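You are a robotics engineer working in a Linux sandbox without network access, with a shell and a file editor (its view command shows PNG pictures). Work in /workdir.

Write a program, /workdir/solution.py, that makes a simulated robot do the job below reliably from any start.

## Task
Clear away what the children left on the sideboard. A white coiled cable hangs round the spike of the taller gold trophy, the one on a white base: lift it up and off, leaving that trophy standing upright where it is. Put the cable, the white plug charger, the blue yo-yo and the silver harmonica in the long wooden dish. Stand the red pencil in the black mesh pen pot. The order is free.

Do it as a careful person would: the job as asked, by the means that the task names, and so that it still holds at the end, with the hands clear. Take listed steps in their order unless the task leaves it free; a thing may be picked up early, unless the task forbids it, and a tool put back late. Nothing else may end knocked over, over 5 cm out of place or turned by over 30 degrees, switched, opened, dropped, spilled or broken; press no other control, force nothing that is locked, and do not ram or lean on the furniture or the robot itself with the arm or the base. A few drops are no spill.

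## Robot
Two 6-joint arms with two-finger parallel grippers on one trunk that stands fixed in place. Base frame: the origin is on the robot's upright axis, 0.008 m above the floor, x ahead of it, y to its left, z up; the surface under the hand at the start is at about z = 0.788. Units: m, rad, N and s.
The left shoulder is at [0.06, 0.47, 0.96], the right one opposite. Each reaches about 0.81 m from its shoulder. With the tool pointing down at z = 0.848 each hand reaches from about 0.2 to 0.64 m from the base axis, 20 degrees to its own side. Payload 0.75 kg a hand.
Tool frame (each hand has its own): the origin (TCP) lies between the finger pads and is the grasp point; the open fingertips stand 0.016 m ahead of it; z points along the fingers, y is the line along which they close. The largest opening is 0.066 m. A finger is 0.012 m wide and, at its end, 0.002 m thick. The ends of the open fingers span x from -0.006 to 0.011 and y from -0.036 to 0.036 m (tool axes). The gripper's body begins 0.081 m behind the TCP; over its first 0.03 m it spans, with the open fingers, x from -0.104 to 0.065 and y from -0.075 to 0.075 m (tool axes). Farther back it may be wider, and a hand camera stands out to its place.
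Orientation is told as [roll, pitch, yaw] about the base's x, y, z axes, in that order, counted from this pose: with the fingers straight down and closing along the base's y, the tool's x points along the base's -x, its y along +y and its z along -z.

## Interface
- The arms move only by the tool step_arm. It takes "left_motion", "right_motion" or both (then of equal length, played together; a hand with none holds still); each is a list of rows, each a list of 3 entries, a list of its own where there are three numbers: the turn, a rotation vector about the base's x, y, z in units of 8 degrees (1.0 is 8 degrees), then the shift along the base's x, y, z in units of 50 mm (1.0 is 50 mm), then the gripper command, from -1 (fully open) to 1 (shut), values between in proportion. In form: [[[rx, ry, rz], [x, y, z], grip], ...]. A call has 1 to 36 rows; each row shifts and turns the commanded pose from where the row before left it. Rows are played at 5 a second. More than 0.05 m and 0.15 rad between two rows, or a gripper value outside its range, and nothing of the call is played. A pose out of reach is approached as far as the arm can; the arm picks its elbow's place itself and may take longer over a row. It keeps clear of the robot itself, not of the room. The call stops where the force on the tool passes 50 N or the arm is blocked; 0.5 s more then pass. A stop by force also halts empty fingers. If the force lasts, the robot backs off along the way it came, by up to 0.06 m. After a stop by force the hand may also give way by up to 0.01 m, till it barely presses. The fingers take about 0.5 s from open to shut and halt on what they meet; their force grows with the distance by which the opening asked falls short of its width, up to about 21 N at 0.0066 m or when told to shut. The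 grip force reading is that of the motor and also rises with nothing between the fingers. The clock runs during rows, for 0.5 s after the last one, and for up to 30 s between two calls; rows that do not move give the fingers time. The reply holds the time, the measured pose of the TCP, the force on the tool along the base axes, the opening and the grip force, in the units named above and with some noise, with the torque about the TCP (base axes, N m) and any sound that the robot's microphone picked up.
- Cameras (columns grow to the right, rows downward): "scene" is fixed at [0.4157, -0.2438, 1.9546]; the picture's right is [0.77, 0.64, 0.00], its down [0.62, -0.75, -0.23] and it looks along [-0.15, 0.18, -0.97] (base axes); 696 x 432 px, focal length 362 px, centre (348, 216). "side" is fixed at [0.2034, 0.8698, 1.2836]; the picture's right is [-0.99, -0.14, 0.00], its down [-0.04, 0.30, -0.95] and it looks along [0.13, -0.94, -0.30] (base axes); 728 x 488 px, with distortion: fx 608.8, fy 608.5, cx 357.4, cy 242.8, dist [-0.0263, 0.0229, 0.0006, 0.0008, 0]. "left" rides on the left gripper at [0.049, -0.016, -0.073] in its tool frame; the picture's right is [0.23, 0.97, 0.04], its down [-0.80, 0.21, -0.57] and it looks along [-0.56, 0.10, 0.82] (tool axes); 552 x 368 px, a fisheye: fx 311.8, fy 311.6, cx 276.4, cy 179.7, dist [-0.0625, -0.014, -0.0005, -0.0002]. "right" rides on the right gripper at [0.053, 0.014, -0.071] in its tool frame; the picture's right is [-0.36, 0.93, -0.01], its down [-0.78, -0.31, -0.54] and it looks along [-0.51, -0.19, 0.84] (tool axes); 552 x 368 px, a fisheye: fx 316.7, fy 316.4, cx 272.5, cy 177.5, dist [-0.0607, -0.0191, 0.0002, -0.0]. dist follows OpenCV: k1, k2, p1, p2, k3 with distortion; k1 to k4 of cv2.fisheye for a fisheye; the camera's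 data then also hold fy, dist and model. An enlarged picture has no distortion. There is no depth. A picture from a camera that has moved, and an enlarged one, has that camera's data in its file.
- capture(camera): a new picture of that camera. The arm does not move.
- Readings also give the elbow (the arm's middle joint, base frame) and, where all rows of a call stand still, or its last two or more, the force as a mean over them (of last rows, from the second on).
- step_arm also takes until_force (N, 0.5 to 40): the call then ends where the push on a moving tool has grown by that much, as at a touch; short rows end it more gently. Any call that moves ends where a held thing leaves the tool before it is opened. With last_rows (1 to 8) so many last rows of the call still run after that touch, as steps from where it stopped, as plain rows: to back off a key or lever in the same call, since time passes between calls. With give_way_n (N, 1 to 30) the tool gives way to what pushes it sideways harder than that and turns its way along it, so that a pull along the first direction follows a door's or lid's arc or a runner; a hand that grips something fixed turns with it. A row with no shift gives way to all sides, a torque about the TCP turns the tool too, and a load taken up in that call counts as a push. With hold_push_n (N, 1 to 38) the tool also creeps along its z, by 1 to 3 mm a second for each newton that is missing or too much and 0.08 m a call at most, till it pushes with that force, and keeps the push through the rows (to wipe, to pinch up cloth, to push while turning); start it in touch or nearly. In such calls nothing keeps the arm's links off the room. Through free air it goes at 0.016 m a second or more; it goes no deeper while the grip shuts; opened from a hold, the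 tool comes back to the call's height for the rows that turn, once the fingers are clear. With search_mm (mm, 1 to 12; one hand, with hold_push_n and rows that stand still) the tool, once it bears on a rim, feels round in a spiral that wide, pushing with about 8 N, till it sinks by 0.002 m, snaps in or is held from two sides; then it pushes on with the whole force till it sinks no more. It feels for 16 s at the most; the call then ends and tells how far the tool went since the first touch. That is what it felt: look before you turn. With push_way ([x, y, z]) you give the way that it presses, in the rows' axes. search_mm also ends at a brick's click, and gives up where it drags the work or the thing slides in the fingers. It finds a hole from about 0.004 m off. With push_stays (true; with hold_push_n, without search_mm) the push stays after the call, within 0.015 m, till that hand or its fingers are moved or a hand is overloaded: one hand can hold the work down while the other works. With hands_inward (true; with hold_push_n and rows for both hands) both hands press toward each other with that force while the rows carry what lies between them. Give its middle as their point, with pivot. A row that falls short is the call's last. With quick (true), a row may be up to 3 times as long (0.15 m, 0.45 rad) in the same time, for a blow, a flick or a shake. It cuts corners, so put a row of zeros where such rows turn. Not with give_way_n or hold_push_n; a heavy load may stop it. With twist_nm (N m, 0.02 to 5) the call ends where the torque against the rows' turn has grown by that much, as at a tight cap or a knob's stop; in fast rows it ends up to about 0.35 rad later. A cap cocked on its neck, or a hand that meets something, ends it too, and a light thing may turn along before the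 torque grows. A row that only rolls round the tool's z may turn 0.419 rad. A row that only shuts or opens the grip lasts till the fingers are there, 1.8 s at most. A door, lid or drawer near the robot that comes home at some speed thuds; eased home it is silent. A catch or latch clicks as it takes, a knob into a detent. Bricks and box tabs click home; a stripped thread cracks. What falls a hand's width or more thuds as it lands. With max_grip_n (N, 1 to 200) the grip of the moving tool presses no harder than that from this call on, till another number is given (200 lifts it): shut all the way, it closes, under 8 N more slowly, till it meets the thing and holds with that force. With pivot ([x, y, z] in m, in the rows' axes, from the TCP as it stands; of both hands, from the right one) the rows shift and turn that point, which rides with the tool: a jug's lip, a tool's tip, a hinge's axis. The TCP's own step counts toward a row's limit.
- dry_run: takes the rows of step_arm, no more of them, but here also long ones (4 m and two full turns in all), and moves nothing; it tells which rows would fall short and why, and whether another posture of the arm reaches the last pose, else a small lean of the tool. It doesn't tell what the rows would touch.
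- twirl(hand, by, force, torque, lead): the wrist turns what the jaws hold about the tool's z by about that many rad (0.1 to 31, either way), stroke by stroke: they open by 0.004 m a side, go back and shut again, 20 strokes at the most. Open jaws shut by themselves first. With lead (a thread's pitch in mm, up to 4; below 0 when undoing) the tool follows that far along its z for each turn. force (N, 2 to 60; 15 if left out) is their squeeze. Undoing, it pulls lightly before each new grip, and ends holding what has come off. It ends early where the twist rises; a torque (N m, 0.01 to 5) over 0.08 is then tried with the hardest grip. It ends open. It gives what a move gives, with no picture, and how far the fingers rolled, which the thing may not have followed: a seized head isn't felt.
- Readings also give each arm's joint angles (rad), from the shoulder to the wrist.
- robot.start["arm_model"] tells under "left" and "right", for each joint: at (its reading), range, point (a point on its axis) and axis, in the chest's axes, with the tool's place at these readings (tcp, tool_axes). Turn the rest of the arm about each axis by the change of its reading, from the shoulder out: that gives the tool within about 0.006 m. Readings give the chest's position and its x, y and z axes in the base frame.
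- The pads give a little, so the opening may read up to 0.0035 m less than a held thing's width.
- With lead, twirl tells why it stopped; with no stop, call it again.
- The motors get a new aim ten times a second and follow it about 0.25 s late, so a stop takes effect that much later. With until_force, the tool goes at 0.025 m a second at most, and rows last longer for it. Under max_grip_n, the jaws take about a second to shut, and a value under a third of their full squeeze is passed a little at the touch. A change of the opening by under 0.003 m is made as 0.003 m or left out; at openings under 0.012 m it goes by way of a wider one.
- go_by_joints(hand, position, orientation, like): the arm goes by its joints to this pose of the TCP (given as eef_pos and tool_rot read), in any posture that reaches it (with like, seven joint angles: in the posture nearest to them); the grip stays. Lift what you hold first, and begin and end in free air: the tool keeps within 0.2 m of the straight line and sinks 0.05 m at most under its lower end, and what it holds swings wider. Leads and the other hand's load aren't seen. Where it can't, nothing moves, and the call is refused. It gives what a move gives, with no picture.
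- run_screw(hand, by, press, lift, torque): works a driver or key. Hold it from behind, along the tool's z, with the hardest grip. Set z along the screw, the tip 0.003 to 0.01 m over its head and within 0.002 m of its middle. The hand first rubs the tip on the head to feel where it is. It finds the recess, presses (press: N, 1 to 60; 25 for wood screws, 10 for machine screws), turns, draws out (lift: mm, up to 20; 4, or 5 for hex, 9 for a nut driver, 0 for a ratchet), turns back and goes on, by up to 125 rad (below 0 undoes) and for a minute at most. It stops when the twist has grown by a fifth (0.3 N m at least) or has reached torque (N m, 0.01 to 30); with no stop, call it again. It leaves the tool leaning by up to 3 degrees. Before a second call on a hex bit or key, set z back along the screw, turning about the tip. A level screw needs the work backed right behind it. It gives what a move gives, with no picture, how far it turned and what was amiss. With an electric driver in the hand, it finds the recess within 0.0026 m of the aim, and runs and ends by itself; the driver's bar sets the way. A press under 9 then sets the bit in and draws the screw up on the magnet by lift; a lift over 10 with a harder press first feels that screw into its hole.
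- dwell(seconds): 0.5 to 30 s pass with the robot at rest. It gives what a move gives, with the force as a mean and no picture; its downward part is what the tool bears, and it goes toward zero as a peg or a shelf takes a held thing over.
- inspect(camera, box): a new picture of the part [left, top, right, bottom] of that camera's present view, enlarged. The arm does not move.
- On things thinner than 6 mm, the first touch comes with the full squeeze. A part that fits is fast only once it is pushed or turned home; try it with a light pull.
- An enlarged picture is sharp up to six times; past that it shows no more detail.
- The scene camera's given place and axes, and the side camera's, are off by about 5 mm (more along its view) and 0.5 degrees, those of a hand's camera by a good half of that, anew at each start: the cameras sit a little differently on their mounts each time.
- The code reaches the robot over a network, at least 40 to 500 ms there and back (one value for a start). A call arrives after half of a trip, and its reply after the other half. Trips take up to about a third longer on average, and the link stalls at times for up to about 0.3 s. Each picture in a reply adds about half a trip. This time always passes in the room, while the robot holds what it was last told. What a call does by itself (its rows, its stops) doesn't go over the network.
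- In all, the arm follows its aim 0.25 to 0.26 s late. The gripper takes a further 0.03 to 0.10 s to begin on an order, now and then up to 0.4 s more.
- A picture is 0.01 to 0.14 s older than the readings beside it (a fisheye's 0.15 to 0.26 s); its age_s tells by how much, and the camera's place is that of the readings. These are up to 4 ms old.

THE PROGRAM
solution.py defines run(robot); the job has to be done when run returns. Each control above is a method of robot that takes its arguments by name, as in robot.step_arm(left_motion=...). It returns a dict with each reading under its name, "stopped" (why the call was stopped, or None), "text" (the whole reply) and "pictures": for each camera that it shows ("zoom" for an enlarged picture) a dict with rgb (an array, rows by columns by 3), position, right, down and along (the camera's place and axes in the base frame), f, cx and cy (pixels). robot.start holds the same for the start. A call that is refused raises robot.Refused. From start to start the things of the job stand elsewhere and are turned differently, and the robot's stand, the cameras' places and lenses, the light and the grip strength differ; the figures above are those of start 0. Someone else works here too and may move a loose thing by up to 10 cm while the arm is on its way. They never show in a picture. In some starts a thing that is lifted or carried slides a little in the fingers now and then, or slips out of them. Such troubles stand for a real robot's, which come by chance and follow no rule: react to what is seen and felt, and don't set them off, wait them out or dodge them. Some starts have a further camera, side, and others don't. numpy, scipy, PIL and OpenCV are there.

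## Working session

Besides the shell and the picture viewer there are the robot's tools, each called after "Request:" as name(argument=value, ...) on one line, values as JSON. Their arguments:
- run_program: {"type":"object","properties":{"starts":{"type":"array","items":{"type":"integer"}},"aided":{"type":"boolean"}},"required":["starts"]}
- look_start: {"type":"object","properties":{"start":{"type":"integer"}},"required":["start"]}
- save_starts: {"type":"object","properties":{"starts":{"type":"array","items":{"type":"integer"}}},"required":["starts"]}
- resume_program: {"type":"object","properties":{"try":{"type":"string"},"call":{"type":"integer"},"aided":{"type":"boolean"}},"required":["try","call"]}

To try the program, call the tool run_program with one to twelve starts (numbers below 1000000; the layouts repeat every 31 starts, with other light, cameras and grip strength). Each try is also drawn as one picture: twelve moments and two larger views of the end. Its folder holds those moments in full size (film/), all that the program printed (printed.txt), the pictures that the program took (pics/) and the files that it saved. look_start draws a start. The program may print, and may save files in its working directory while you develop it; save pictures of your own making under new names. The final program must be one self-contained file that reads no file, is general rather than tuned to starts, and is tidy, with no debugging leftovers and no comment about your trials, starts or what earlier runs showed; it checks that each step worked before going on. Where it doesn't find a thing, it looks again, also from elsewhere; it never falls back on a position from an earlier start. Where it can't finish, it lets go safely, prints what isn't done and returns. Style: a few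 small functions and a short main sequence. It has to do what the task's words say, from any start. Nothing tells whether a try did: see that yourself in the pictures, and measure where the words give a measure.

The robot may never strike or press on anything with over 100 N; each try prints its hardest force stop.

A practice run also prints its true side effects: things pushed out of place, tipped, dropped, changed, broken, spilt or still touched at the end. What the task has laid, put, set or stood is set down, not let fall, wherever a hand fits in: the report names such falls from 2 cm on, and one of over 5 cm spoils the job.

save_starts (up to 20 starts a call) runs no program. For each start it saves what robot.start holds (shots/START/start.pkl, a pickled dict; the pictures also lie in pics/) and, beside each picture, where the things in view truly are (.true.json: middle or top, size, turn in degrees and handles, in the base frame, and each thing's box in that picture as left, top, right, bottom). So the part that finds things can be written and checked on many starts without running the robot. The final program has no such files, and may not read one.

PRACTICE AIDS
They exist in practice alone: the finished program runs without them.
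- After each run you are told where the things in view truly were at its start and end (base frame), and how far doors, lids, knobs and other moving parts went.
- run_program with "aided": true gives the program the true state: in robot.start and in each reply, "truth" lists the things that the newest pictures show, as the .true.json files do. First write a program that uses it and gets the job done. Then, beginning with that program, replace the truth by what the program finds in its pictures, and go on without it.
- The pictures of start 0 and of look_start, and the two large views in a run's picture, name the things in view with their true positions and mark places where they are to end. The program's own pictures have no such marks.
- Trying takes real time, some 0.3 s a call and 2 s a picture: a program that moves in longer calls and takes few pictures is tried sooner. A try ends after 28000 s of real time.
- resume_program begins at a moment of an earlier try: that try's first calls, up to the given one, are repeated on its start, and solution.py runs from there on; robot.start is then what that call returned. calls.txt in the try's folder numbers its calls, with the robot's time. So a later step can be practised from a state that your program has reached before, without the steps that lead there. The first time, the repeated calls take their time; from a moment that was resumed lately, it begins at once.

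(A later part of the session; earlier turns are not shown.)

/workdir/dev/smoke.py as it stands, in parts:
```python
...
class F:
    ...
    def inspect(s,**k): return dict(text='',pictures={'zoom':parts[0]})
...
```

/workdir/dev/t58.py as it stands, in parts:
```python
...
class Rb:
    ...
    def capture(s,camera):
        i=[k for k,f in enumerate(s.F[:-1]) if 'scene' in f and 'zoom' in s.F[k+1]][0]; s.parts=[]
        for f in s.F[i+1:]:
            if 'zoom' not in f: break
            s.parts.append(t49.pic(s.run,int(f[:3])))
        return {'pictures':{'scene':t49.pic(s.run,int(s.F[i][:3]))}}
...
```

```bash
cd /workdir && sed -n 116,140p runs/023_start203466/calls.txt | cut -c1-200; cat src/e_arm.py
```

```text
116 262.1 s step_arm
117 264.2 s step_arm
118 272.1 s step_arm
119 274.2 s step_arm
120 274.3 s capture
121 274.4 s inspect
122 274.5 s inspect
123 280.1 s step_arm
124 284.2 s step_arm
125 285.8 s step_arm
126 286.8 s dwell
127 286.9 s capture
128 288.0 s step_arm
129 289.0 s step_arm
130 289.9 s step_arm
131 290.9 s step_arm
132 291.9 s step_arm
133 293.1 s step_arm
134 294.2 s step_arm
135 296.6 s step_arm
136 298.6 s step_arm
137 302.0 s step_arm
138 302.1 s capture
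139 302.2 s inspect
140 302.3 s inspect
# ---------------------------------------------------------------- The arms

UPPER_ARM, CRANK, FOREARM, HAND = np.hypot(0.3, 0.06), np.arctan2(0.06, 0.3), 0.3, 0.2
LOWEST, HIGHEST = np.array([[-2.0, -1.7, 0.53, -2.85, 0.25, -2.9], [2.0, 1.19, 2.85, 2.85, 2.1, 2.9]])
SHOULDERS = {"left": np.array([0.06, 0.47, 0.96]), "right": np.array([0.06, -0.47, 0.96])}
WIDEST = 0.066
FINGERTIPS = np.array([3, 0, 16]) * MM
# Balls (x, y, z, radius; tool axes) that fill a shut finger and, with some room to spare, the gripper's body.
FINGER = MM * np.array([[0, 1.5, 14, 2], [7, 1.5, 14, 2], [-2, 3, 7, 3], [8, 3, 7, 3], [-4, 5, 0, 4], [8, 5, 0, 4],
                        [-6, 8, -10, 6], [9, 8, -10, 6], [-9, 11, -22, 8], [10, 11, -22, 8],
                        [-15, 16, -40, 12], [14, 16, -40, 12], [-12, 18, -60, 13], [8, 18, -60, 13]])
BODY = MM * np.array([[x, y, -85, 27] for x in (-16, 4) for y in (-60, -30, 0, 30, 60)]
                     + [[-86, 0, -112, 42], [-50, 0, -120, 28], [-10, 0, -118, 46], [0, 0, -155, 52], [0, 0, -200, 50]])


def chain(joints):
    """The TCP's place and axes, the elbow and the wrist, all counted from the shoulder."""
    yaw, lift, bend, *wrist_joints = np.moveaxis(joints, -1, 0)
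    elbow = UPPER_ARM * turn("zy", yaw, lift + CRANK)[..., 2]
    forearm = turn("zy", yaw, lift + bend)
    wrist = elbow + FOREARM * forearm[..., 2]
    axes = forearm @ turn("zyz", *wrist_joints)
    return wrist + HAND * axes[..., 2], axes, elbow, wrist


def solve(place, axes):
    """The joints for a TCP pose counted from the shoulder. Out of reach, the elbow passes its limit."""
    x, y, z = np.moveaxis(place - HAND * axes[..., 2], -1, 0)
    stretch = (x * x + y * y + z * z - UPPER_ARM ** 2 - FOREARM ** 2) / (2 * UPPER_ARM * FOREARM)
    yaw, bend = np.arctan2(y, x), np.arccos(np.clip(stretch, -1, 1))
    lift = np.arctan2(np.hypot(x, y), z) - np.arctan2(FOREARM * np.sin(bend), UPPER_ARM + FOREARM * np.cos(bend))
    hand = np.swapaxes(turn("zy", yaw, lift + bend), -1, -2) @ axes
    return vectors(yaw, lift - CRANK, bend + CRANK - excess(stretch, 1), np.arctan2(hand[..., 1, 2], hand[..., 0, 2]),
                   np.arccos(np.clip(hand[..., 2, 2], -1, 1)), np.arctan2(hand[..., 2, 1], -hand[..., 2, 0]))


def lead(joints, sense):
    """How far the command must lie ahead of joints that move in the given sense: sag and friction."""
    _, axes, elbow, wrist = chain(joints * [0, 1, 1, 1, 1, 1])
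    on_shoulder, on_elbow = wrist[0] + 0.05 * axes[0, 2], wrist[0] - elbow[0] + 0.07 * axes[0, 2]
    friction = np.array([0.18, 0.15 + 2.1 * on_shoulder, 0.43, 0.24, 0.2, 0.2])
    return np.radians(sense * friction - [0, 2.95 * on_shoulder, 1.3 * on_elbow, 0, 0, 0])


def steps_of(joints):
    """The TCP's turns and shifts between successive rows of joints."""
    places, axes, *_ = chain(np.array(joints))
    return Rotation.from_matrix(axes[1:] @ np.swapaxes(axes[:-1], 1, 2)).as_rotvec(), np.diff(places, axis=0)


class Arm:
    """One arm: where it truly is, and moves that make up for its soft joints."""

    def __init__(self, robot, side):
        self.robot, self.side, self.reply = robot, side, robot.start
        self.sign = 1 if side == "left" else -1
        self.shoulder = SHOULDERS[side]
        self.errors = np.zeros(15)  # of the joints, the shoulder's place, and the camera's place and turn
        self.command, self.sense = self.joints + lead(self.joints, 0), np.zeros(6)
        self.opening, self.trail = WIDEST, []
        self.picture = robot.start["pictures"][side]
        (place, axes, *_), (eye, camera) = chain(self.joints), camera_frame(self.picture)
        self.mount = (eye - place - self.shoulder) @ axes, axes.T @ camera
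        self.parked = solve(np.array([0.02, -0.22 * self.sign, 0.09]), turn("zy", -1.48 * self.sign, np.pi))

    @property
    def joints(self):
        axes = turn("zyxy", *self.reply[self.side + "_tool_rot"][::-1], np.pi)
        return solve(self.reply[self.side + "_eef_pos"] - self.shoulder, axes)

    @property
    def width(self):
        return self.reply[self.side + "_gripper_width"]

    @property
    def holds(self):
        """Whether the shut fingers have anything between them."""
        return MM < self.width < WIDEST - MM

    @property
    def place(self):
        return self.tool(self.joints)[0]

    def tool(self, joints):
        """The true place and axes of the TCP at these joint readings."""
        place, axes, *_ = chain(joints + self.errors[:6])
        return place + self.shoulder + self.errors[6:9], axes

    def joints_for(self, place, axes):
        return solve(place - self.shoulder - self.errors[6:9], axes) - self.errors[:6]

    def camera(self, joints):
        place, axes = self.tool(joints)
        return place + axes @ (self.mount[0] + self.errors[9:12]), axes @ turn("xyz", *self.errors[12:]) @ self.mount[1]

    def fingers(self, opening):
        spread = np.multiply.outer(opening, [[0, 0.5, 0]])
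        return np.concatenate([(FINGER[:, :3] + spread) * [1, side, 1] for side in (1, -1)], axis=-2)

    def blind_spots(self, opening):
        """The mask of the hand camera's picture that the fingers and the lens's rim hide."""
        size = self.picture["rgb"].shape[:2]
        skin = (FINGER[:, 3, None, None] + 2 * MM) * np.vstack([np.eye(3), -np.eye(3)])
        hulls = [(half[:, None] + skin)[:-2].reshape(-1, 3) for half in np.split(self.fingers(opening), 2)]
        mask = paint(size, [lens(self.picture, (hull - self.mount[0]) @ self.mount[1]) for hull in hulls])
        return grow(mask, 3) | (length(vectors(*np.indices(size)) - np.divide(size, 2)) > 0.53 * size[1])

    def balls(self, joints, opening):
        """Middles and radii of balls that fill the fingers, the gripper, its camera and the arm."""
        place, axes, elbow, wrist = chain(joints + self.errors[:6])
        body = np.vstack([BODY, np.r_[self.mount[0] - 0.005 * self.mount[1][:, 2], 0.017]])
        links = [elbow + share * (wrist - elbow) for share in np.arange(0, 0.9, 0.11)] + [0.6 * elbow, 0.8 * elbow]
        middles = np.concatenate([placed(self.fingers(opening), place, axes), placed(body[:, :3], place, axes),
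                                  np.stack(links, axis=-2)], axis=-2)
        radii = np.r_[FINGER[:, 3], FINGER[:, 3], body[:, 3], [0.042] * len(links)]
        return middles + self.shoulder + self.errors[6:9], radii

    def gaps(self, room, joints, opening, without=None):
        """The gap between each of those balls and the nearest thing, the table or the robot itself."""
        points, radii = self.balls(joints, opening)
        x, y, z = np.moveaxis(points, -1, 0)
        table = z - room.table + np.where(radii < 7 * MM, 0.012, 0)  # fingertips may touch it
        trunk = np.maximum(x - 0.18, np.minimum(z - 0.87, self.sign * y + 0.12))
        base = np.maximum(length(points[..., :2] - self.shoulder[:2]) - 0.09, z - 1.0)
        return np.minimum.reduce([room.distance(points, without), table, trunk, base]) - radii

    def play(self, steps):
        """Send rows of turns and shifts. True if all of them were played."""
        rows = [[(spin / np.radians(8)).tolist(), (shift / 0.05).tolist(), 1 - 2 * self.opening / WIDEST]
                for spin, shift in steps]
        for first in range(0, len(rows), 36):
            try:
                self.reply = self.robot.step_arm(**{self.side + "_motion": rows[first:first + 36]})
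            except self.robot.Refused:
                return False
            if self.reply["stopped"] or "out of reach" in self.reply["text"]:
                return False
        return True

    def follow(self, path, touching=False):
        """Go through these joints, one set a row. True if nothing stopped the arm."""
        commands = [self.command]
        for joints, step in zip(path, np.diff(path, axis=0, prepend=[self.joints])):
            self.sense = np.clip(self.sense + step / 0.001, -1, 1)
            aim = joints + lead(joints, self.sense)
            turns, shifts = steps_of(np.linspace(commands[-1], aim, 9))
            parts = int(8 * max(length(turns).max() / 0.135, length(shifts).max() / 0.045)) + 1
            commands += list(np.linspace(commands[-1], aim, parts + 1)[1:])
        if not self.play(zip(*steps_of(commands))):
            self.command = self.joints + lead(self.joints, 0)
            return False
        # Rows are relative, so a miss in free air tells that the command lies elsewhere than it was thought to.
        self.command = commands[-1] + (0 if touching else 0.4) * (self.joints - path[-1])
        return True

    def swing(self, joints, pace=1.0):
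        """Go to these joints, turning each one evenly, with a soft start and end."""
        self.trail.append(self.joints)
        turns, shifts = steps_of(np.linspace(self.joints, joints, 9))
        count = int(max(length(turns).sum() / 0.095, length(shifts).sum() / 0.03) / pace) + 2
        share = np.linspace(0, 1, count + 1)[1:, None]
        return self.follow(self.joints + (share - 0.07 * np.sin(2 * np.pi * share)) * (joints - self.joints))

    def slide(self, place, axes, stages=1, touching=False):
        """Go straight to this pose, in stages that each correct the last. False if something is in the way."""
        start, start_axes = self.tool(self.joints)
        spin = Rotation.from_matrix(axes @ start_axes.T).as_rotvec()
        count = int(max(length(place - start) / 0.009, length(spin) / 0.05) / stages) + 1
        for shares in np.linspace(0, 1, stages * count + 1)[1:].reshape(stages, count, 1):
            places = start + shares * (place - start)
            path = self.joints_for(places, Rotation.from_rotvec(shares * spin).as_matrix() @ start_axes)
            path = np.unwrap([self.joints, *path], axis=0)[1:]
            may_touch = touching and shares[-1] == 1
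            played = self.follow(np.clip(path, LOWEST - 0.1, HIGHEST + 0.03), may_touch)
            if not played or length(self.place - places[-1]) > (0.009 if may_touch else 0.014):
                return False
        return True

    def grip(self, opening):
        self.opening = float(np.clip(opening, 0, WIDEST))
        self.play(np.zeros((2, 2, 3)))

    def fold(self):
        """Draw the hand straight back to the shoulder, then park it over the robot's own deck."""
        yaw = self.joints[0]
        self.swing(solve(np.array([0.2 * np.cos(yaw), 0.2 * np.sin(yaw), 0.18]), turn("y", np.pi)))
        self.swing(self.parked)

    def look(self, room):
        self.reply = self.robot.dwell(seconds=0.5)
        picture, joints = self.robot.capture(camera=self.side)["pictures"][self.side], self.joints
        return View(picture, lambda: self.camera(joints), self.blind_spots(self.width), room.table_points())


def strain(joints, margin=0.0):
    """By how much joints lie outside their range."""
    return (excess(joints + margin - HIGHEST) + excess(LOWEST + margin - joints)).sum(axis=-1)


def route(room, arm, start, goal, load=None, margin=0.02):
    """Joint waypoints from start to goal that keep clear of everything, or None.

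    A load is the name of the held thing and its corners in tool axes; it is kept over the table."""
    def clearance(joints):
        gap = arm.gaps(room, joints, WIDEST if load is None else arm.width, load and load[0]).min(axis=-1)
        if load:
            corners = placed(load[1], *arm.tool(joints))
            gap = np.minimum.reduce([gap, room.distance(corners, load[0]).min(axis=-1),
                                     corners[..., 2].min(axis=-1) - room.table, room.depth(corners).mean(axis=-1)])
        return gap

    def is_free(first, second):
        joints = np.linspace(first, second, int(length((second - first) * levers) / 0.008) + 2)
        needed = (ends + 0.2 * length((joints[:, None] - nodes[:2]) * levers)).min(axis=1)
        return (clearance(joints) > np.minimum(needed, margin)).all()

    levers = np.array([0.55, 0.55, 0.4, 0.2, 0.22, 0.12])
    scatter = RANDOM.normal(size=(500, 6)) * RANDOM.uniform(0.05, 0.6, (500, 1))
    nodes = start + RANDOM.random((500, 1)) * (goal - start) + scatter
    usable = (strain(nodes) == 0) & (clearance(nodes) > margin + 0.005)
    nodes = np.vstack([start, goal, *arm.trail[-12:], nodes[usable][:150]])
    ends = clearance(nodes[:2]) - 2 * MM
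    costs, cleared = length((nodes[:, None] - nodes) * levers) + 0.05, set()
    for _ in range(400):
        before = dijkstra(costs, indices=1, return_predecessors=True)[1]
        if before[0] < 0:
            break
        way = [0]
        while way[-1] != 1:
            way.append(before[way[-1]])
        untried = [leg for leg in zip(way, way[1:]) if leg not in cleared]
        blocked = next((leg for leg in untried if not is_free(*nodes[list(leg)])), None)
        if blocked is None:
            return nodes[way[1:]]
        cleared.update(zip(way, way[1:way.index(blocked[1])]))
        costs[blocked] = costs[blocked[::-1]] = np.inf
    return None


def travel(room, arm, goal, load=None, margin=0.02):
    """Take the arm to these joints by a clear way. True if it got there."""
    for room_to_spare in (margin, margin / 2):
        way = route(room, arm, arm.joints, goal, load, room_to_spare)
        if way is not None:
            return all(arm.swing(joints, 0.7 if load else 1.0) for joints in way)
    return False


def park(room, arm):
    """Take the arm out of the scene camera's way."""
    for _ in range(3):
        if abs(arm.joints - arm.parked).max() < 0.1 or travel(room, arm, arm.parked):
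            return
        place, axes = arm.tool(arm.joints)
        arm.slide(place + 0.02 * (UP - axes[:, 2]), axes)
```

```bash
cd /workdir && cat src/a_head.py src/b_shapes.py; cat dev/build.sh; cat dev/probe_grip.py; cat dev/logs.py dev/sub.py
```

```text
"""Clear the sideboard: cable, charger, yo-yo and harmonica into the dish, pencil into the pen pot.

The things are found by fitting their outlines to the pictures. The arms are calibrated against
them with the hand cameras. Then one thing at a time is planned, moved and looked for again.
Lengths are in metres and angles in radians, unless they are marked as millimetres.
"""
from copy import copy
from dataclasses import dataclass, replace

import cv2
import numpy as np
from scipy import ndimage
from scipy.optimize import least_squares
from scipy.sparse.csgraph import dijkstra
from scipy.spatial.transform import Rotation

MM = 0.001
UP = np.array([0.0, 0.0, 1.0])
RANDOM = np.random.default_rng(0)


# ---------------------------------------------------------------- Geometry and search

def turn(axes, *angles):
    """Rotation matrices for successive turns about the named axes."""
    result = np.eye(3)
    for axis, angle in zip(axes, angles):
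        i, j = {"x": (1, 2), "y": (2, 0), "z": (0, 1)}[axis]
        step = np.tile(np.eye(3), np.shape(angle) + (1, 1))
        step[..., i, i] = step[..., j, j] = np.cos(angle)
        step[..., j, i], step[..., i, j] = np.sin(angle), -np.sin(angle)
        result = result @ step
    return result


def length(vectors):
    return np.sqrt(np.einsum("...i,...i", vectors, vectors))


def unit(vectors):
    return vectors / (length(vectors)[..., None] + 1e-12)


def vectors(*parts):
    return np.stack(np.broadcast_arrays(*parts), axis=-1)


def placed(points, origin, axes):
    """Points given in a frame, or in each of many frames, as seen from outside it."""
    return np.expand_dims(origin, -2) + points @ np.swapaxes(axes, -1, -2)


def excess(value, limit=0.0):
    return np.maximum(value - limit, 0.0)


def search(cost, seeds, spread, rounds, lines=4, brood=128, last_step=0.05):
    """Breed ever fewer lines of parameter rows towards the least cost. Returns the best row and its cost."""
    best = seeds[np.argsort(cost(seeds))]
    for step, count in np.geomspace([1, lines], [last_step, 1], rounds):
        best = best[:round(count)]
        size = len(best), brood // len(best), len(spread)
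        young = best[:, None] + RANDOM.normal(size=size) * (RANDOM.random(size) < 0.4) * spread * step
        young[:, 0] = best
        costs = cost(np.vstack(young)).reshape(size[:2])
        best = young[np.arange(len(best)), costs.argmin(axis=1)][np.argsort(costs.min(axis=1))]
    return best[0], costs.min()


# ---------------------------------------------------------------- What the things look like (mm)

WHITE, BLUE, BROWN, RED, DARK = range(5)


def loop(tint, half_x, half_y, z, power=2, count=32, tube=0, rise=0, hole=False, start=0.5):
    """Edges round a superellipse. Each row: point, tangent, tube radius, half height, tint."""
    angle = np.linspace(0, 2 * np.pi, 721)
    circle = vectors(np.cos(angle), np.sin(angle))
    curve = np.sign(circle) * np.abs(circle) ** (2 / power) * [half_x, half_y]
    run = np.r_[0, np.cumsum(length(np.diff(curve, axis=0)))]
    stops = (np.arange(count) + start) * run[-1] / count
    x, y = (np.interp(stops, run, part) for part in curve.T)
    dx, dy = (np.interp(stops, run, part) * (-1 if hole else 1) for part in unit(np.gradient(curve, axis=0)).T)
    return vectors(x, y, z, dx, dy, 0, tube, rise, tint)


def rod(tint, start, end, radii, count):
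    """Edges along both sides of a rod or cone."""
    points = np.linspace(start, end, count).T
    radius = np.linspace(*radii, count)
    return np.vstack([vectors(*points, *(side * np.subtract(end, start)), radius, 0, tint) for side in (1, -1)])


def block(half_x, half_y, corner, bottom, top, x=0, wall=np.inf):
    """An upright solid with rounded corners, hollow if it has a wall."""
    return np.array([x, half_x, half_y, corner, bottom, top, wall]) * MM


def disc(radius, bottom, top, wall=np.inf):
    return block(radius, radius, radius, bottom, top, wall=wall)


ROUND = np.zeros((1, 3))
OBLONG = vectors(0, 0, np.radians(np.arange(0, 180, 10)))
TILTED = np.array([[0, 0, 0], [0.7, 0, 0], [0, 0.7, 0], [0.5, 0.5, 0], [0.5, -0.5, 0]])


class Shape:
    """A thing's edges, for finding it, and its solid blocks, for keeping clear of it."""

    def __init__(self, attitudes, edges, blocks, size_range=0.09):
        self.attitudes, self.blocks, self.size_range = attitudes, blocks, size_range
        edges = np.vstack(edges)
        self.points, self.tangents = edges[:, :3] * MM, edges[:, 3:6]
        self.tube, self.rise, self.tints = edges[:, 6:7] * MM, edges[:, 7:8] * MM, edges[:, 8]
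        self.width, self.height = min(2 * blocks[0][2], blocks[0][6]), blocks[0][5]


# The first shape of each thing is the usual one; a second one is the thing lying on its side.
SHAPES = {
    "dish": [Shape(OBLONG, [loop(BROWN, 150, 68, 46, 3.3, 64)],
                   [block(126, 63, 50, 0, 22, wall=12),
                    block(138, 66, 53, 22, 35, wall=10), block(148, 68, 55, 35, 48, wall=8)])],
    "pen pot": [Shape(ROUND, [loop(DARK, 40, 40, 4, rise=3), loop(DARK, 38, 38, 96, count=20, tube=2),
                              loop(DARK, 38, 38, 96, count=12, tube=2, hole=True)],
                      [disc(41, 0, 99, wall=5)], 0.04)],
    "cable": [Shape(TILTED, [loop(WHITE, 30, 30, 7, tube=4.3, rise=2.2),
                             loop(WHITE, 30, 30, 7, tube=4.3, rise=2.2, hole=True)],
                    [disc(35, 1, 13, wall=10), block(23, 26, 12, 2, 12, x=58)])],
    "trophy": [Shape(ROUND, [loop(BROWN, 34, 34, 212, count=20), loop(BROWN, 18, 18, 38, count=12),
                             loop(WHITE, 28, 28, 18, 12, 24, rise=18),
                             rod(BROWN, (0, 0, 90), (0, 0, 122), (8, 20), 4),
                             rod(BROWN, (0, 0, 130), (0, 0, 178), (21, 25), 6),
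                             rod(BROWN, (0, 0, 185), (0, 0, 208), (26.5, 33), 4)],
                     [block(29, 29, 3, 0, 38), disc(14, 38, 110), disc(26, 110, 185), disc(35, 185, 206),
                      disc(35, 206, 214, wall=5), disc(8, 206, 238), disc(11.5, 238, 270), disc(14.5, 270, 346)],
                     0.06)],
    "yo-yo": [Shape(ROUND, [loop(BLUE, 21, 21, 18, tube=6, rise=10)], [disc(27.5, 0, 36)]),
              Shape(OBLONG, [loop(BLUE, 21.5, 12, 27, 5, tube=6, rise=12)], [block(27.5, 18, 6, 0, 55)])],
    "pencil": [Shape(OBLONG, [rod(RED, (-61, 0, 3.5), (61, 0, 3.5), (3.6, 3.6), 18),
                              [[65, 0, 3.5, 0, 1, 0, 0, 0, RED], [-65, 0, 3.5, 0, -1, 0, 0, 0, RED]] * 3,
                              rod(BROWN, (68, 0, 3.5), (76, 0, 3.5), (3, 1.5), 4)],
                     [block(75, 3.6, 1, 0, 7, x=8)], 0.02)],
    "harmonica": [Shape(OBLONG, [loop(WHITE, 47, 10, 18, 14, 40, tube=3)], [block(51, 14, 2, 0, 21.5)]),
                  Shape(OBLONG, [loop(WHITE, 48, 8, 14, 14, 40, tube=3, rise=10)], [block(51, 11, 2, 0, 28)])],
    "charger": [Shape(OBLONG, [loop(WHITE, 19, 13.5, 12, 9, tube=4.5, rise=7),
                               rod(WHITE, (31, 9.5, 12), (36, 9.5, 12), (1.5, 1.5), 2),
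                               rod(WHITE, (31, -9.5, 12), (36, -9.5, 12), (1.5, 1.5), 2)],
                      [block(24, 18, 5, 0, 24), block(8, 11, 1, 10, 14, x=31)]),
                Shape(OBLONG, [loop(WHITE, 19, 7.5, 18, 9, tube=4.5, rise=13),
                               rod(WHITE, (31, 0, 27), (36, 0, 27), (1.5, 1.5), 3)],
                      [block(24, 12, 5, 0, 36), block(8, 2, 1, 7, 29, x=31)])],
}


@dataclass
class Thing:
    """A shape at a pose: x, y, z of its foot, its turns about x, y and z, and its scale."""
    name: str
    shape: Shape
    pose: np.ndarray
    score: float = 0.0

    @property
    def origin(self):
        return self.pose[:3]

    @property
    def axes(self):
        return turn("xyz", *self.pose[3:6])

    @property
    def scale(self):
        return self.pose[6]

    def turned(self, angle):
        return replace(self, pose=self.pose + [0, 0, 0, 0, 0, angle, 0])

    def hulls(self):
        """Points round the bottom and top of each block, in the thing's own axes."""
        for x, half_x, half_y, corner, bottom, top, _ in self.shape.blocks:
            rim = loop(0, half_x, half_y, 0, 2 * min(half_x, half_y) / corner, 16, start=0)[:, :3]
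            yield np.vstack([rim + [x, 0, bottom], rim + [x, 0, top]]) * self.scale

    def distance(self, points):
        """How far the points are outside the thing."""
        x, y, z = np.moveaxis((points - self.origin) @ self.axes / self.scale, -1, 0)
        nearest = np.inf
        for middle, half_x, half_y, corner, bottom, top, wall in self.shape.blocks:
            dx, dy = abs(x - middle) - half_x + corner, abs(y) - half_y + corner
            side = beyond(dx, dy) - corner
            nearest = np.minimum(nearest, beyond(np.maximum(side, -side - wall), np.maximum(z - top, bottom - z)))
        return nearest * self.scale


def beyond(first, second):
    """The signed distance from a corner, given the distances beyond its two sides."""
    return np.sqrt(excess(first) ** 2 + excess(second) ** 2) + np.minimum(np.maximum(first, second), 0)


#!/bin/bash
cat /workdir/src/[a-y]_*.py > /workdir/dev/sol.py
if [ "$1" = dev ]; then cat /workdir/src/[a-z]_*.py > /workdir/solution.py; fi
if [ "$1" = final ]; then cp /workdir/dev/sol.py /workdir/solution.py; fi
import numpy as np, cv2
def px(p,X):
    d=np.array(X)-p['position']; c=np.array([d@p['right'],d@p['down'],d@p['along']]); return c[:2]/c[2]*p['f']+[p['cx'],p['cy']],p['f']/c[2]
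def shots(robot,X,side,half=.07):
    out=[]
    for cam in ('scene','side'):
        try: p=robot.capture(camera=cam)['pictures'][cam]
        except Exception: continue
        c,k=px(p,X); z=robot.inspect(camera=cam,box=[float(v) for v in (*(c-half*k*np.array([1.5,1])),*(c+half*k*np.array([1.5,1])))])['pictures']['zoom']['rgb']
        out.append(cv2.resize(z,(552,368)))
    r=robot.capture(camera=side); out.append(r['pictures'][side]['rgb'])
    print([(o['name'],o['centre'],o.get('yaw'),o.get('tilt')) for o in r.get('truth') or [] if o['name'] in('trophy','coiled cable')])
    return np.hstack(out)[:,:,::-1]
def run(robot):
    X=robot.start['left_eef_pos']; a=shots(robot,X,'left')
    robot.step_arm(left_motion=[[[0,0,0],[0,0,0],1]]*2); robot.dwell(seconds=.5)
    cv2.imwrite('probe.png',np.vstack([a,shots(robot,X,'left')]))
import pickle,glob,sys,time,cv2,numpy as np
import sol
from draw import *
from mont import montage
np.set_printoptions(precision=1,suppress=True,linewidth=200)
N={'dish':'carved wooden dish','pen pot':'pen pot','cable':'coiled cable','trophy':'trophy','yo-yo':'yo-yo','pencil':'coloured pencil','harmonica':'harmonica','charger':'plug charger'}
def unpack(r):
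    if r.get('pictures'): r=dict(r,pictures={k:dict(p,rgb=cv2.imdecode(p['rgb'],1)) for k,p in r['pictures'].items()})
    return r
def getlog(run): return pickle.load(open(glob.glob(f'/workdir/runs/{run}/**/log.pkl',recursive=True)[0],'rb'))
def truth_at(log,i):
    T={}
    for _,_,r in log[:i+1]:
        for o in r.get('truth') or []: T['small trophy' if o['name']=='trophy' and o['size'][2]<.25 else o['name']]=o
    return T
class End(Exception): pass
class Replay:
    """strict: plays the log in order"""
    class Refused(Exception): pass
    def __init__(s,log,i=0): s.log=log; s.start=unpack(log[0][2]); s.i=i
    def __getattr__(s,name):
        def call(**kw):
            if name=='inspect' and s.log[s.i+1][0]!='inspect': return unpack(s.log[s.i][2])
            s.i+=1
            if s.i>=len(s.log) or s.log[s.i][0]!=name: raise End(s.i,name)
            return unpack(s.log[s.i][2])
        return call
def surveys(log): return [i for i,(n,k,r) in enumerate(log) if n=='capture' and k['camera']=='scene' and i+1<len(log) and log[i+1][0]=='inspect']
def handshots(log,side=None): return [i for i,(n,k,r) in enumerate(log) if n=='capture' and k['camera'] in ((side,) if side else ('left','right'))]
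def survey(room,i):
    log=room.robot.log; j=i+1
    while j<len(log) and log[j][0]=='inspect': j+=1
    parts=[unpack(log[k][2])['pictures']['zoom'] for k in range(i+1,j)]
    op=sol.overhead_picture; sol.overhead_picture=lambda w,p,t:op(w,parts,t)
    room.robot.i=i-1; room.survey(); sol.overhead_picture=op
def handview(room,arm,i):
    room.robot.i=i-2; return arm.look(room)
def setup(run):
    log=getlog(run); rb=Replay(log); room=sol.Room(rb); arms=[sol.Arm(rb,'left'),sol.Arm(rb,'right')]
    survey(room,surveys(log)[0]); return log,room,arms
def roompic(room):
    v=room.view; im=overlay(v,room.things.values(),mask=False)
    for k,col in((2,(255,255,0)),(20,(255,0,255))):
        for p in v.pixels(sol.SPACE[:,:,0][room.clutter[:,:,k]<0]+sol.UP*room.table): cv2.circle(im,(int(p[0])+k//8,int(p[1])),1,col,-1)
    y=np.array([-.7,.7]); e=v.pixels(sol.vectors(room.edge[0]+room.edge[1]*y,y,room.table)).astype(int); cv2.line(im,tuple(e[0]),tuple(e[1]),(0,0,255),1)
    return im[150:790,100:1350]
from scipy import ndimage
def snaps(run): return pickle.load(open(f'/workdir/runs/{run}/snap.pkl','rb'))
def thing(t): return sol.Thing(t[0],sol.STANDING_PENCIL if t[1]<0 else sol.SHAPES[t[0]][t[1]],t[2].copy(),t[3])
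def sceneview(room,i,arm=None):
    log=room.robot.log; j=i+1
    while j<len(log) and log[j][0]=='inspect': j+=1
    parts=[unpack(log[k][2])['pictures']['zoom'] for k in range(i+1,j)]
    op=sol.overhead_picture; sol.overhead_picture=lambda w,p,t:op(w,parts,t)
    room.robot.i=i-1; v=room.scene_view(False,arm); sol.overhead_picture=op; return v
def restore(log,sn,view=True):
    rb=Replay(log); room=sol.Room(rb); arms=[sol.Arm(rb,'left'),sol.Arm(rb,'right')]
    room.errors=sn['errors']; room.edge=sn['edge']; room.things={t[0]:thing(t) for t in sn['things']}; room.may_hang,_=sn['flags']
    for a,e in zip(arms,sn['arms']): a.errors=e
    c=np.unpackbits(sn['clutter'])[:sol.SPACE[...,0].size].reshape(sol.SPACE.shape[:3]); room.clutter=sol.VOXEL*(ndimage.distance_transform_edt(c==0)-.5)
    if view: room.view=sceneview(room,[i for i in surveys(log) if i<=sn['n']][-1])
    return room,arms
def crop(view,things,X,half,size=360,mask=True):
    c=view.pixels(np.array(X)); d=np.linalg.norm(view.locate()[0]-X); h=half*view.picture['f']/d; k=size/2/h
    im=overlay(view,things,k,mask); return cv2.getRectSubPix(im,(size,size),tuple(map(float,c*k)))
def runs(pre): return sorted((p.split('/')[-2] for p in glob.glob(f'/workdir/runs/{pre}*/snap.pkl')),key=lambda r:(r[:3],int(r.split('start')[1])))
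def choice(ch): return np.delete(ch,4) if len(ch)==17 else ch.copy()
def sub(f,a,b):
    f='/workdir/src/'+f; s=open(f).read(); assert s.count(a)==1,(f,s.count(a),a); open(f,'w').write(s.replace(a,b))
def between(f,a,z,b):
    f='/workdir/src/'+f; s=open(f).read(); i=s.index(a); j=s.index(z,i+1) if z else len(s); open(f,'w').write(s[:i]+b+s[j:])
```

```bash
cd /workdir && cmp solution.py dev/final_v3.py && cat > dev/probe2.py <<'E'
import numpy as np, cv2
def px(p,X):
    d=np.array(X)-p['position']; c=np.array([d@p['right'],d@p['down'],d@p['along']]); return c[:2]/c[2]*p['f']+[p['cx'],p['cy']],p['f']/c[2]
def run(robot):
    s=robot.start; print('\n'.join(l for l in s['text'].split('\n') if not l.startswith(('left','chest')))[:700])
    X=s.get('right_eef_pos',[.334,.187,.82]); out=[]
    for cam in ('scene','side'):
        try:
            p=robot.capture(camera=cam)['pictures'][cam]
            c,k=px(p,X); z=robot.inspect(camera=cam,box=[float(v) for v in (*(c-.09*k*np.array([1.5,1])),*(c+.09*k*np.array([1.5,1])))])['pictures']['zoom']['rgb']
        except Exception as e: print(e); continue
        out.append(cv2.resize(z,(552,368)))
    r=robot.capture(camera='right'); out.append(r['pictures']['right']['rgb'])
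    print([o for o in r.get('truth') or [] if o['name']=='yo-yo'])
    cv2.imwrite('probe.png',np.hstack(out)[:,:,::-1])
E
cp dev/probe2.py solution.py
```

```text
(no output)
```

Request:
resume_program(try="023_start203466", call=131, aided=true)

```text
start 203466: the program ran to its end; ended at 292 s after 5 calls; force stops 0; side effects: the hand isn't clear of yoyo; picture: runs/024_start203466/film.png
truly, at the start (base frame, m): coiled cable middle [0.428, 0.18, 1.014]; carved wooden dish middle [0.607, -0.288, 0.821], turned -112.0 degrees; plug charger middle [0.578, -0.009, 0.81], turned -168.0 degrees; yo-yo middle [0.334, 0.187, 0.815], turned -16.0 degrees; harmonica middle [0.348, -0.123, 0.807], turned 30.0 degrees; coloured pencil middle [0.452, -0.064, 0.8], turned -94.0 degrees; pen pot middle [0.337, -0.374, 0.846], turned 114.0 degrees; trophy middle [0.425, 0.189, 0.96], turned -78.0 degrees; disc player eject button middle [0.452, 0.618, 0.827], slid to -0.0 (shut 0.0, open 0.003); disc player play button middle [0.445, 0.531, 0.827], slid to -0.0 (shut 0.0, open 0.003); disc player power button middle [0.442, 0.496, 0.827], slid to -0.0 (shut 0.0, open 0.003); disc tray middle [0.533, 0.71, 0.821], slid to 0.0 (shut 0.0, open 0.148); disc player middle [0.565, 0.637, 0.825], turned -94.0 degrees
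truly, at the end (base frame, m): coiled cable middle [0.617, -0.288, 0.812]; carved wooden dish middle [0.607, -0.288, 0.821], turned -112.0 degrees; plug charger middle [0.578, -0.009, 0.81], turned -168.0 degrees; yo-yo middle [0.334, 0.187, 0.815], turned -16.0 degrees; harmonica middle [0.348, -0.123, 0.807], turned 30.0 degrees; coloured pencil middle [0.452, -0.064, 0.8], turned -94.0 degrees; pen pot middle [0.337, -0.374, 0.846], turned 114.0 degrees; trophy middle [0.424, 0.188, 0.96], turned -78.0 degrees; disc player power button middle [0.442, 0.496, 0.827], slid to -0.0 (shut 0.0, open 0.003); framed certificate middle [0.69, 0.08, 0.927], turned -94.0 degrees; disc player play button middle [0.445, 0.531, 0.827], slid to -0.0 (shut 0.0, open 0.003); trophy middle [0.697, 0.216, 0.894], turned -94.0 degrees
truly, parts that move: disc player eject button slides from 0 (shut) to 3 (open) mm: -0 at the start, -0 to -0 on the way, -0 at the end; disc player play button slides from 0 (shut) to 3 (open) mm: -0 at the start, -0 to -0 on the way, -0 at the end; disc player power button slides from 0 (shut) to 3 (open) mm: -0 at the start, -0 to -0 on the way, -0 at the end; disc tray slides from 0 (shut) to 148 (open) mm: 0 at the start, 0 to 0 on the way, 0 at the end; sliding window catch slides from 0 (shut) to 20 (open) mm: 20 at the start, 20 to 20 on the way, 20 at the end; sideboard second sliding door slides from 0 (shut) to 580 (open) mm: 0 at the start, 0 to 0 on the way, 0 at the end
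t: 290.9
right_eef_pos: [0.3196, 0.1865, 0.8438]
right_tool_rot: [-0.278, -0.708, 1.513]
right_wrist_force: [-9.9, -25.8, 2.6]
right_ft_torque: [-0.03, -0.08, -0.01]
right_gripper_width: 0.066
right_grasp_force: 0.0
right_joint angles: [1.216, 0.986, 0.0, 0.876, -0.155, 0.536, -0.091]
right_elbow: [0.1582, -0.2051, 1.076]
right joints allow a turn about the tool's z of: [3.142, -2.967]
[{'name': 'yo-yo', 'centre': [0.334, 0.187, 0.815], 'size': [0.052, 0.052, 0.036], 'yaw': -16.0, 'tilt': 0, 'foot_top_z': [0.797, 0.833]}]
```

Request:
resume_program(try="023_start203466", call=132, aided=true)

```text
start 203466: the program ran to its end; ended at 292 s after 5 calls; force stops 0; side effects: the hand isn't clear of yoyo; picture: runs/025_start203466/film.png
truly, at the start (base frame, m): coiled cable middle [0.428, 0.18, 1.014]; carved wooden dish middle [0.607, -0.288, 0.821], turned -112.0 degrees; plug charger middle [0.578, -0.009, 0.81], turned -168.0 degrees; yo-yo middle [0.334, 0.187, 0.815], turned -16.0 degrees; harmonica middle [0.348, -0.123, 0.807], turned 30.0 degrees; coloured pencil middle [0.452, -0.064, 0.8], turned -94.0 degrees; pen pot middle [0.337, -0.374, 0.846], turned 114.0 degrees; trophy middle [0.425, 0.189, 0.96], turned -78.0 degrees; disc player eject button middle [0.452, 0.618, 0.827], slid to -0.0 (shut 0.0, open 0.003); disc player play button middle [0.445, 0.531, 0.827], slid to -0.0 (shut 0.0, open 0.003); disc player power button middle [0.442, 0.496, 0.827], slid to -0.0 (shut 0.0, open 0.003); disc tray middle [0.533, 0.71, 0.821], slid to 0.0 (shut 0.0, open 0.148); disc player middle [0.565, 0.637, 0.825], turned -94.0 degrees
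truly, at the end (base frame, m): coiled cable middle [0.617, -0.288, 0.812]; carved wooden dish middle [0.607, -0.288, 0.821], turned -112.0 degrees; plug charger middle [0.578, -0.009, 0.81], turned -168.0 degrees; yo-yo middle [0.334, 0.187, 0.815], turned -16.0 degrees; harmonica middle [0.348, -0.123, 0.807], turned 30.0 degrees; coloured pencil middle [0.452, -0.064, 0.8], turned -94.0 degrees; pen pot middle [0.337, -0.374, 0.846], turned 114.0 degrees; trophy middle [0.424, 0.188, 0.96], turned -78.0 degrees; disc player power button middle [0.442, 0.496, 0.827], slid to -0.0 (shut 0.0, open 0.003); disc player play button middle [0.445, 0.531, 0.827], slid to -0.0 (shut 0.0, open 0.003); framed certificate middle [0.69, 0.08, 0.927], turned -94.0 degrees; trophy middle [0.697, 0.216, 0.894], turned -94.0 degrees
truly, parts that move: disc player eject button slides from 0 (shut) to 3 (open) mm: -0 at the start, -0 to -0 on the way, -0 at the end; disc player play button slides from 0 (shut) to 3 (open) mm: -0 at the start, -0 to -0 on the way, -0 at the end; disc player power button slides from 0 (shut) to 3 (open) mm: -0 at the start, -0 to -0 on the way, -0 at the end; disc tray slides from 0 (shut) to 148 (open) mm: 0 at the start, 0 to 0 on the way, 0 at the end
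t: 291.9
right_eef_pos: [0.3227, 0.1931, 0.8295]
right_tool_rot: [-0.272, -0.712, 1.504]
right_wrist_force: [-9.9, -28.4, 2.8]
right_ft_torque: [0.3, -0.04, 0.03]
right_gripper_width: 0.066
right_grasp_force: 0.0
right_joint angles: [1.215, 1.045, 0.0, 0.81, -0.154, 0.543, -0.086]
right_elbow: [0.1612, -0.1991, 1.059]
right joints allow a turn about the tool's z of: [3.142, -2.967]
[{'name': 'yo-yo', 'centre': [0.334, 0.187, 0.815], 'size': [0.052, 0.052, 0.036], 'yaw': -16.0, 'tilt': 0, 'foot_top_z': [0.797, 0.833]}]
```

Request:
resume_program(try="023_start203466", call=133, aided=true)

```text
start 203466: the program ran to its end; ended at 294 s after 5 calls; force stops 0; side effects: yoyo is still touched; picture: runs/026_start203466/film.png
truly, at the start (base frame, m): coiled cable middle [0.428, 0.18, 1.014]; carved wooden dish middle [0.607, -0.288, 0.821], turned -112.0 degrees; plug charger middle [0.578, -0.009, 0.81], turned -168.0 degrees; yo-yo middle [0.334, 0.187, 0.815], turned -16.0 degrees; harmonica middle [0.348, -0.123, 0.807], turned 30.0 degrees; coloured pencil middle [0.452, -0.064, 0.8], turned -94.0 degrees; pen pot middle [0.337, -0.374, 0.846], turned 114.0 degrees; trophy middle [0.425, 0.189, 0.96], turned -78.0 degrees; disc player eject button middle [0.452, 0.618, 0.827], slid to -0.0 (shut 0.0, open 0.003); disc player play button middle [0.445, 0.531, 0.827], slid to -0.0 (shut 0.0, open 0.003); disc player power button middle [0.442, 0.496, 0.827], slid to -0.0 (shut 0.0, open 0.003); disc tray middle [0.533, 0.71, 0.821], slid to 0.0 (shut 0.0, open 0.148); disc player middle [0.565, 0.637, 0.825], turned -94.0 degrees
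truly, at the end (base frame, m): coiled cable middle [0.617, -0.288, 0.812]; carved wooden dish middle [0.607, -0.288, 0.821], turned -112.0 degrees; plug charger middle [0.578, -0.009, 0.81], turned -168.0 degrees; yo-yo middle [0.335, 0.187, 0.816], turned -15.0 degrees; harmonica middle [0.348, -0.123, 0.807], turned 30.0 degrees; coloured pencil middle [0.452, -0.064, 0.8], turned -94.0 degrees; pen pot middle [0.337, -0.374, 0.846], turned 114.0 degrees; trophy middle [0.424, 0.188, 0.96], turned -78.0 degrees; disc player power button middle [0.442, 0.496, 0.827], slid to -0.0 (shut 0.0, open 0.003); disc player play button middle [0.445, 0.531, 0.827], slid to -0.0 (shut 0.0, open 0.003); framed certificate middle [0.69, 0.08, 0.927], turned -94.0 degrees; trophy middle [0.697, 0.216, 0.894], turned -94.0 degrees
truly, parts that move: disc player eject button slides from 0 (shut) to 3 (open) mm: -0 at the start, -0 to -0 on the way, -0 at the end; disc player play button slides from 0 (shut) to 3 (open) mm: -0 at the start, -0 to -0 on the way, -0 at the end; disc player power button slides from 0 (shut) to 3 (open) mm: -0 at the start, -0 to -0 on the way, -0 at the end; disc tray slides from 0 (shut) to 148 (open) mm: 0 at the start, 0 to 0 on the way, 0 at the end
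t: 293.1
right_eef_pos: [0.324, 0.1945, 0.8331]
right_tool_rot: [-0.277, -0.715, 1.508]
right_wrist_force: [-4.2, -11.4, 4.2]
right_mean force: [-6.35, -16.73, 4.1]
right_ft_torque: [-0.17, 0.18, -0.05]
right_gripper_width: 0.0494
right_grasp_force: 32.8
right_joint angles: [1.215, 1.045, 0.0, 0.798, -0.152, 0.55, -0.093]
right_elbow: [0.161, -0.1989, 1.059]
right joints allow a turn about the tool's z of: [3.142, -2.967]
[{'name': 'yo-yo', 'centre': [0.335, 0.187, 0.816], 'size': [0.052, 0.052, 0.036], 'yaw': -15.0, 'tilt': 5, 'foot_top_z': [0.796, 0.837]}]
```

```bash
cd /workdir && cp dev/final_v3.py solution.py && ls -d runs/02[4-9]*
```

```text
runs/024_start203466
runs/025_start203466
runs/026_start203466
```

```bash
cd /workdir && cp dev/probe2.py solution.py
```

```text
(no output)
```

Request:
resume_program(try="023_start203466", call=134, aided=true)

```text
start 203466: the program ran to its end; ended at 295 s after 5 calls; force stops 0; side effects: yoyo is still touched; picture: runs/027_start203466/film.png
truly, at the start (base frame, m): coiled cable middle [0.428, 0.18, 1.014]; carved wooden dish middle [0.607, -0.288, 0.821], turned -112.0 degrees; plug charger middle [0.578, -0.009, 0.81], turned -168.0 degrees; yo-yo middle [0.334, 0.187, 0.815], turned -16.0 degrees; harmonica middle [0.348, -0.123, 0.807], turned 30.0 degrees; coloured pencil middle [0.452, -0.064, 0.8], turned -94.0 degrees; pen pot middle [0.337, -0.374, 0.846], turned 114.0 degrees; trophy middle [0.425, 0.189, 0.96], turned -78.0 degrees; disc player eject button middle [0.452, 0.618, 0.827], slid to -0.0 (shut 0.0, open 0.003); disc player play button middle [0.445, 0.531, 0.827], slid to -0.0 (shut 0.0, open 0.003); disc player power button middle [0.442, 0.496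, 0.827], slid to -0.0 (shut 0.0, open 0.003); disc tray middle [0.533, 0.71, 0.821], slid to 0.0 (shut 0.0, open 0.148); disc player middle [0.565, 0.637, 0.825], turned -94.0 degrees
truly, at the end (base frame, m): coiled cable middle [0.617, -0.288, 0.812]; carved wooden dish middle [0.607, -0.288, 0.821], turned -112.0 degrees; plug charger middle [0.578, -0.009, 0.81], turned -168.0 degrees; yo-yo middle [0.332, 0.171, 0.829], turned -15.0 degrees; harmonica middle [0.348, -0.123, 0.807], turned 30.0 degrees; coloured pencil middle [0.452, -0.064, 0.8], turned -94.0 degrees; pen pot middle [0.337, -0.374, 0.846], turned 114.0 degrees; trophy middle [0.424, 0.188, 0.96], turned -78.0 degrees; disc player power button middle [0.442, 0.496, 0.827], slid to -0.0 (shut 0.0, open 0.003); framed certificate middle [0.69, 0.08, 0.927], turned -94.0 degrees; trophy middle [0.697, 0.216, 0.894], turned -94.0 degrees; disc player play button middle [0.445, 0.531, 0.827], slid to -0.0 (shut 0.0, open 0.003)
truly, parts that move: disc player eject button slides from 0 (shut) to 3 (open) mm: -0 at the start, -0 to -0 on the way, -0 at the end; disc player play button slides from 0 (shut) to 3 (open) mm: -0 at the start, -0 to -0 on the way, -0 at the end; disc player power button slides from 0 (shut) to 3 (open) mm: -0 at the start, -0 to -0 on the way, -0 at the end; disc tray slides from 0 (shut) to 148 (open) mm: 0 at the start, 0 to 0 on the way, 0 at the end
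t: 294.2
right_eef_pos: [0.3211, 0.1783, 0.8464]
right_tool_rot: [-0.248, -0.724, 1.49]
right_wrist_force: [10.5, 30.3, -6.3]
right_ft_torque: [-0.37, 0.04, -0.04]
right_gripper_width: 0.0494
right_grasp_force: 32.9
right_joint angles: [1.203, 0.944, 0.0, 0.955, -0.115, 0.49, -0.113]
right_elbow: [0.1602, -0.2111, 1.088]
right joints allow a turn about the tool's z of: [3.142, -2.967]
[{'name': 'yo-yo', 'centre': [0.332, 0.171, 0.829], 'size': [0.052, 0.052, 0.036], 'yaw': -15.0, 'tilt': 3, 'foot_top_z': [0.809, 0.849]}]
```

```bash
cd /workdir && cp dev/final_v3.py solution.py && python3 -c "
import cv2,numpy as np,glob
ims=[cv2.imread(glob.glob(f'runs/{n}_start203466/**/probe.png',recursive=True)[0]) for n in ('025','026','027')]
cv2.imwrite('view/m2.png',np.vstack(ims))"
```

```text
(no output)
```

View /workdir/view/m2.png

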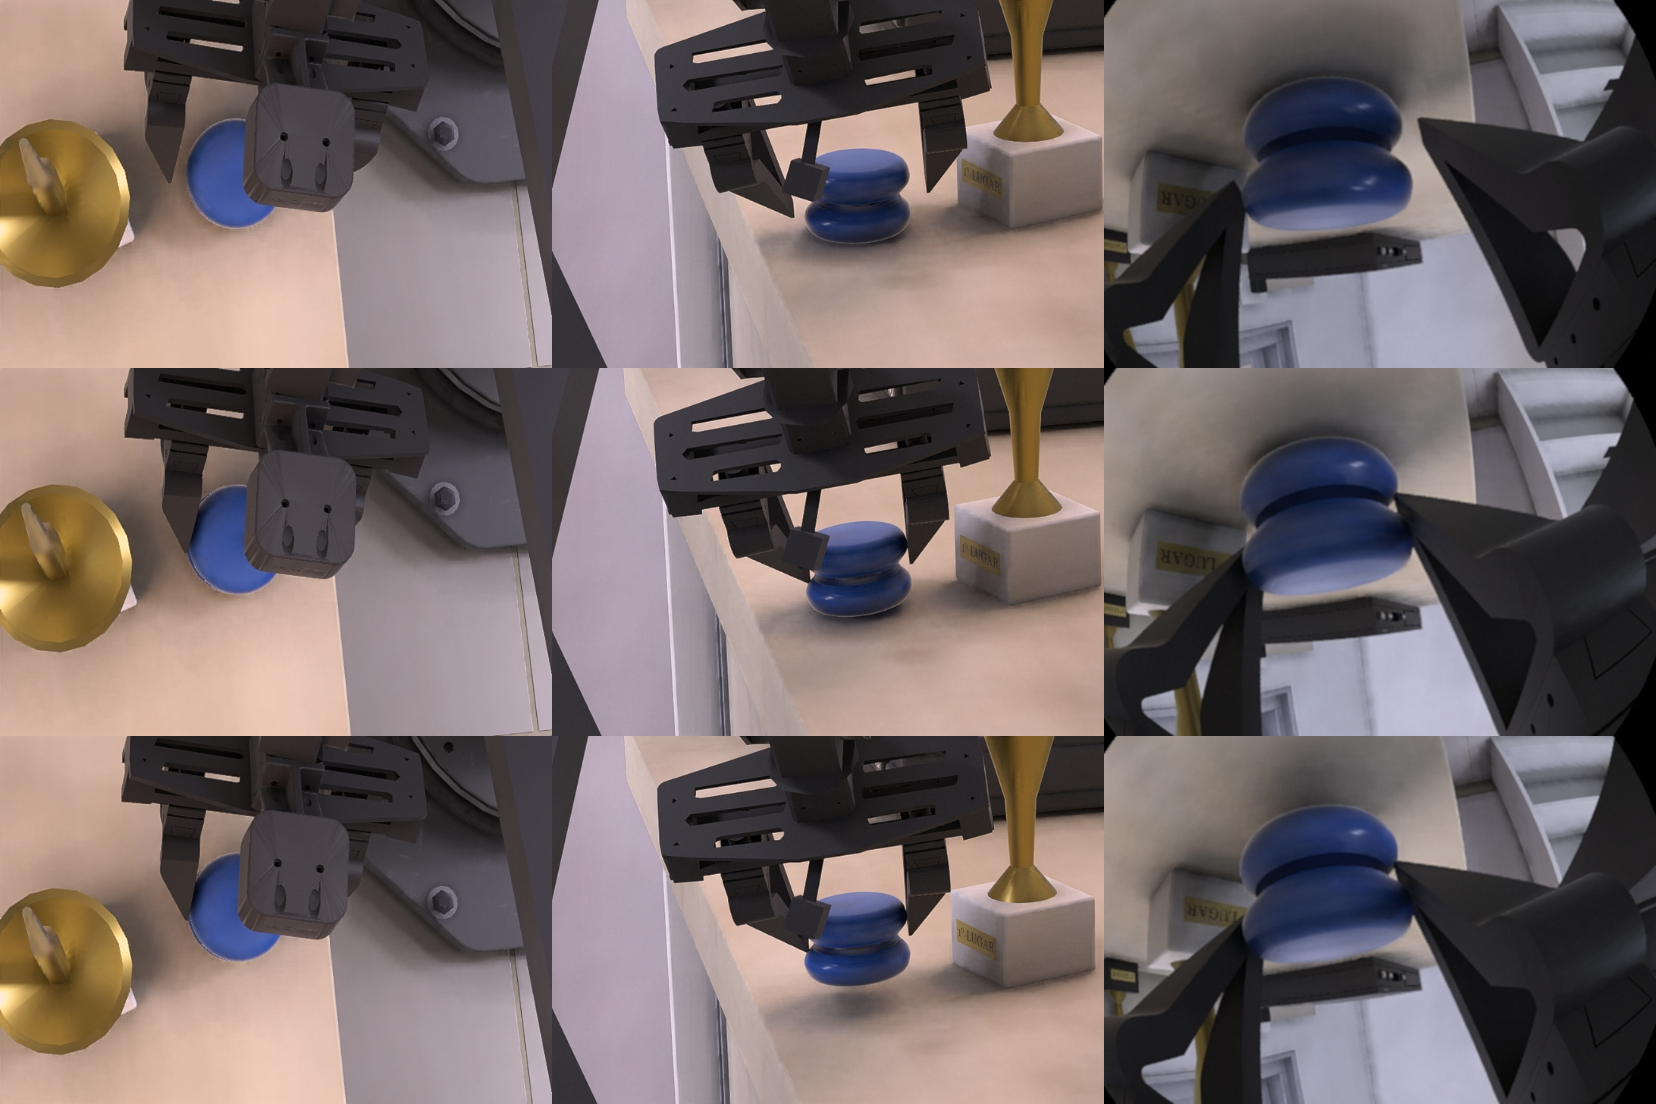

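```bash
cd /workdir && cp dev/probe2.py solution.py
```

```text
(no output)
```

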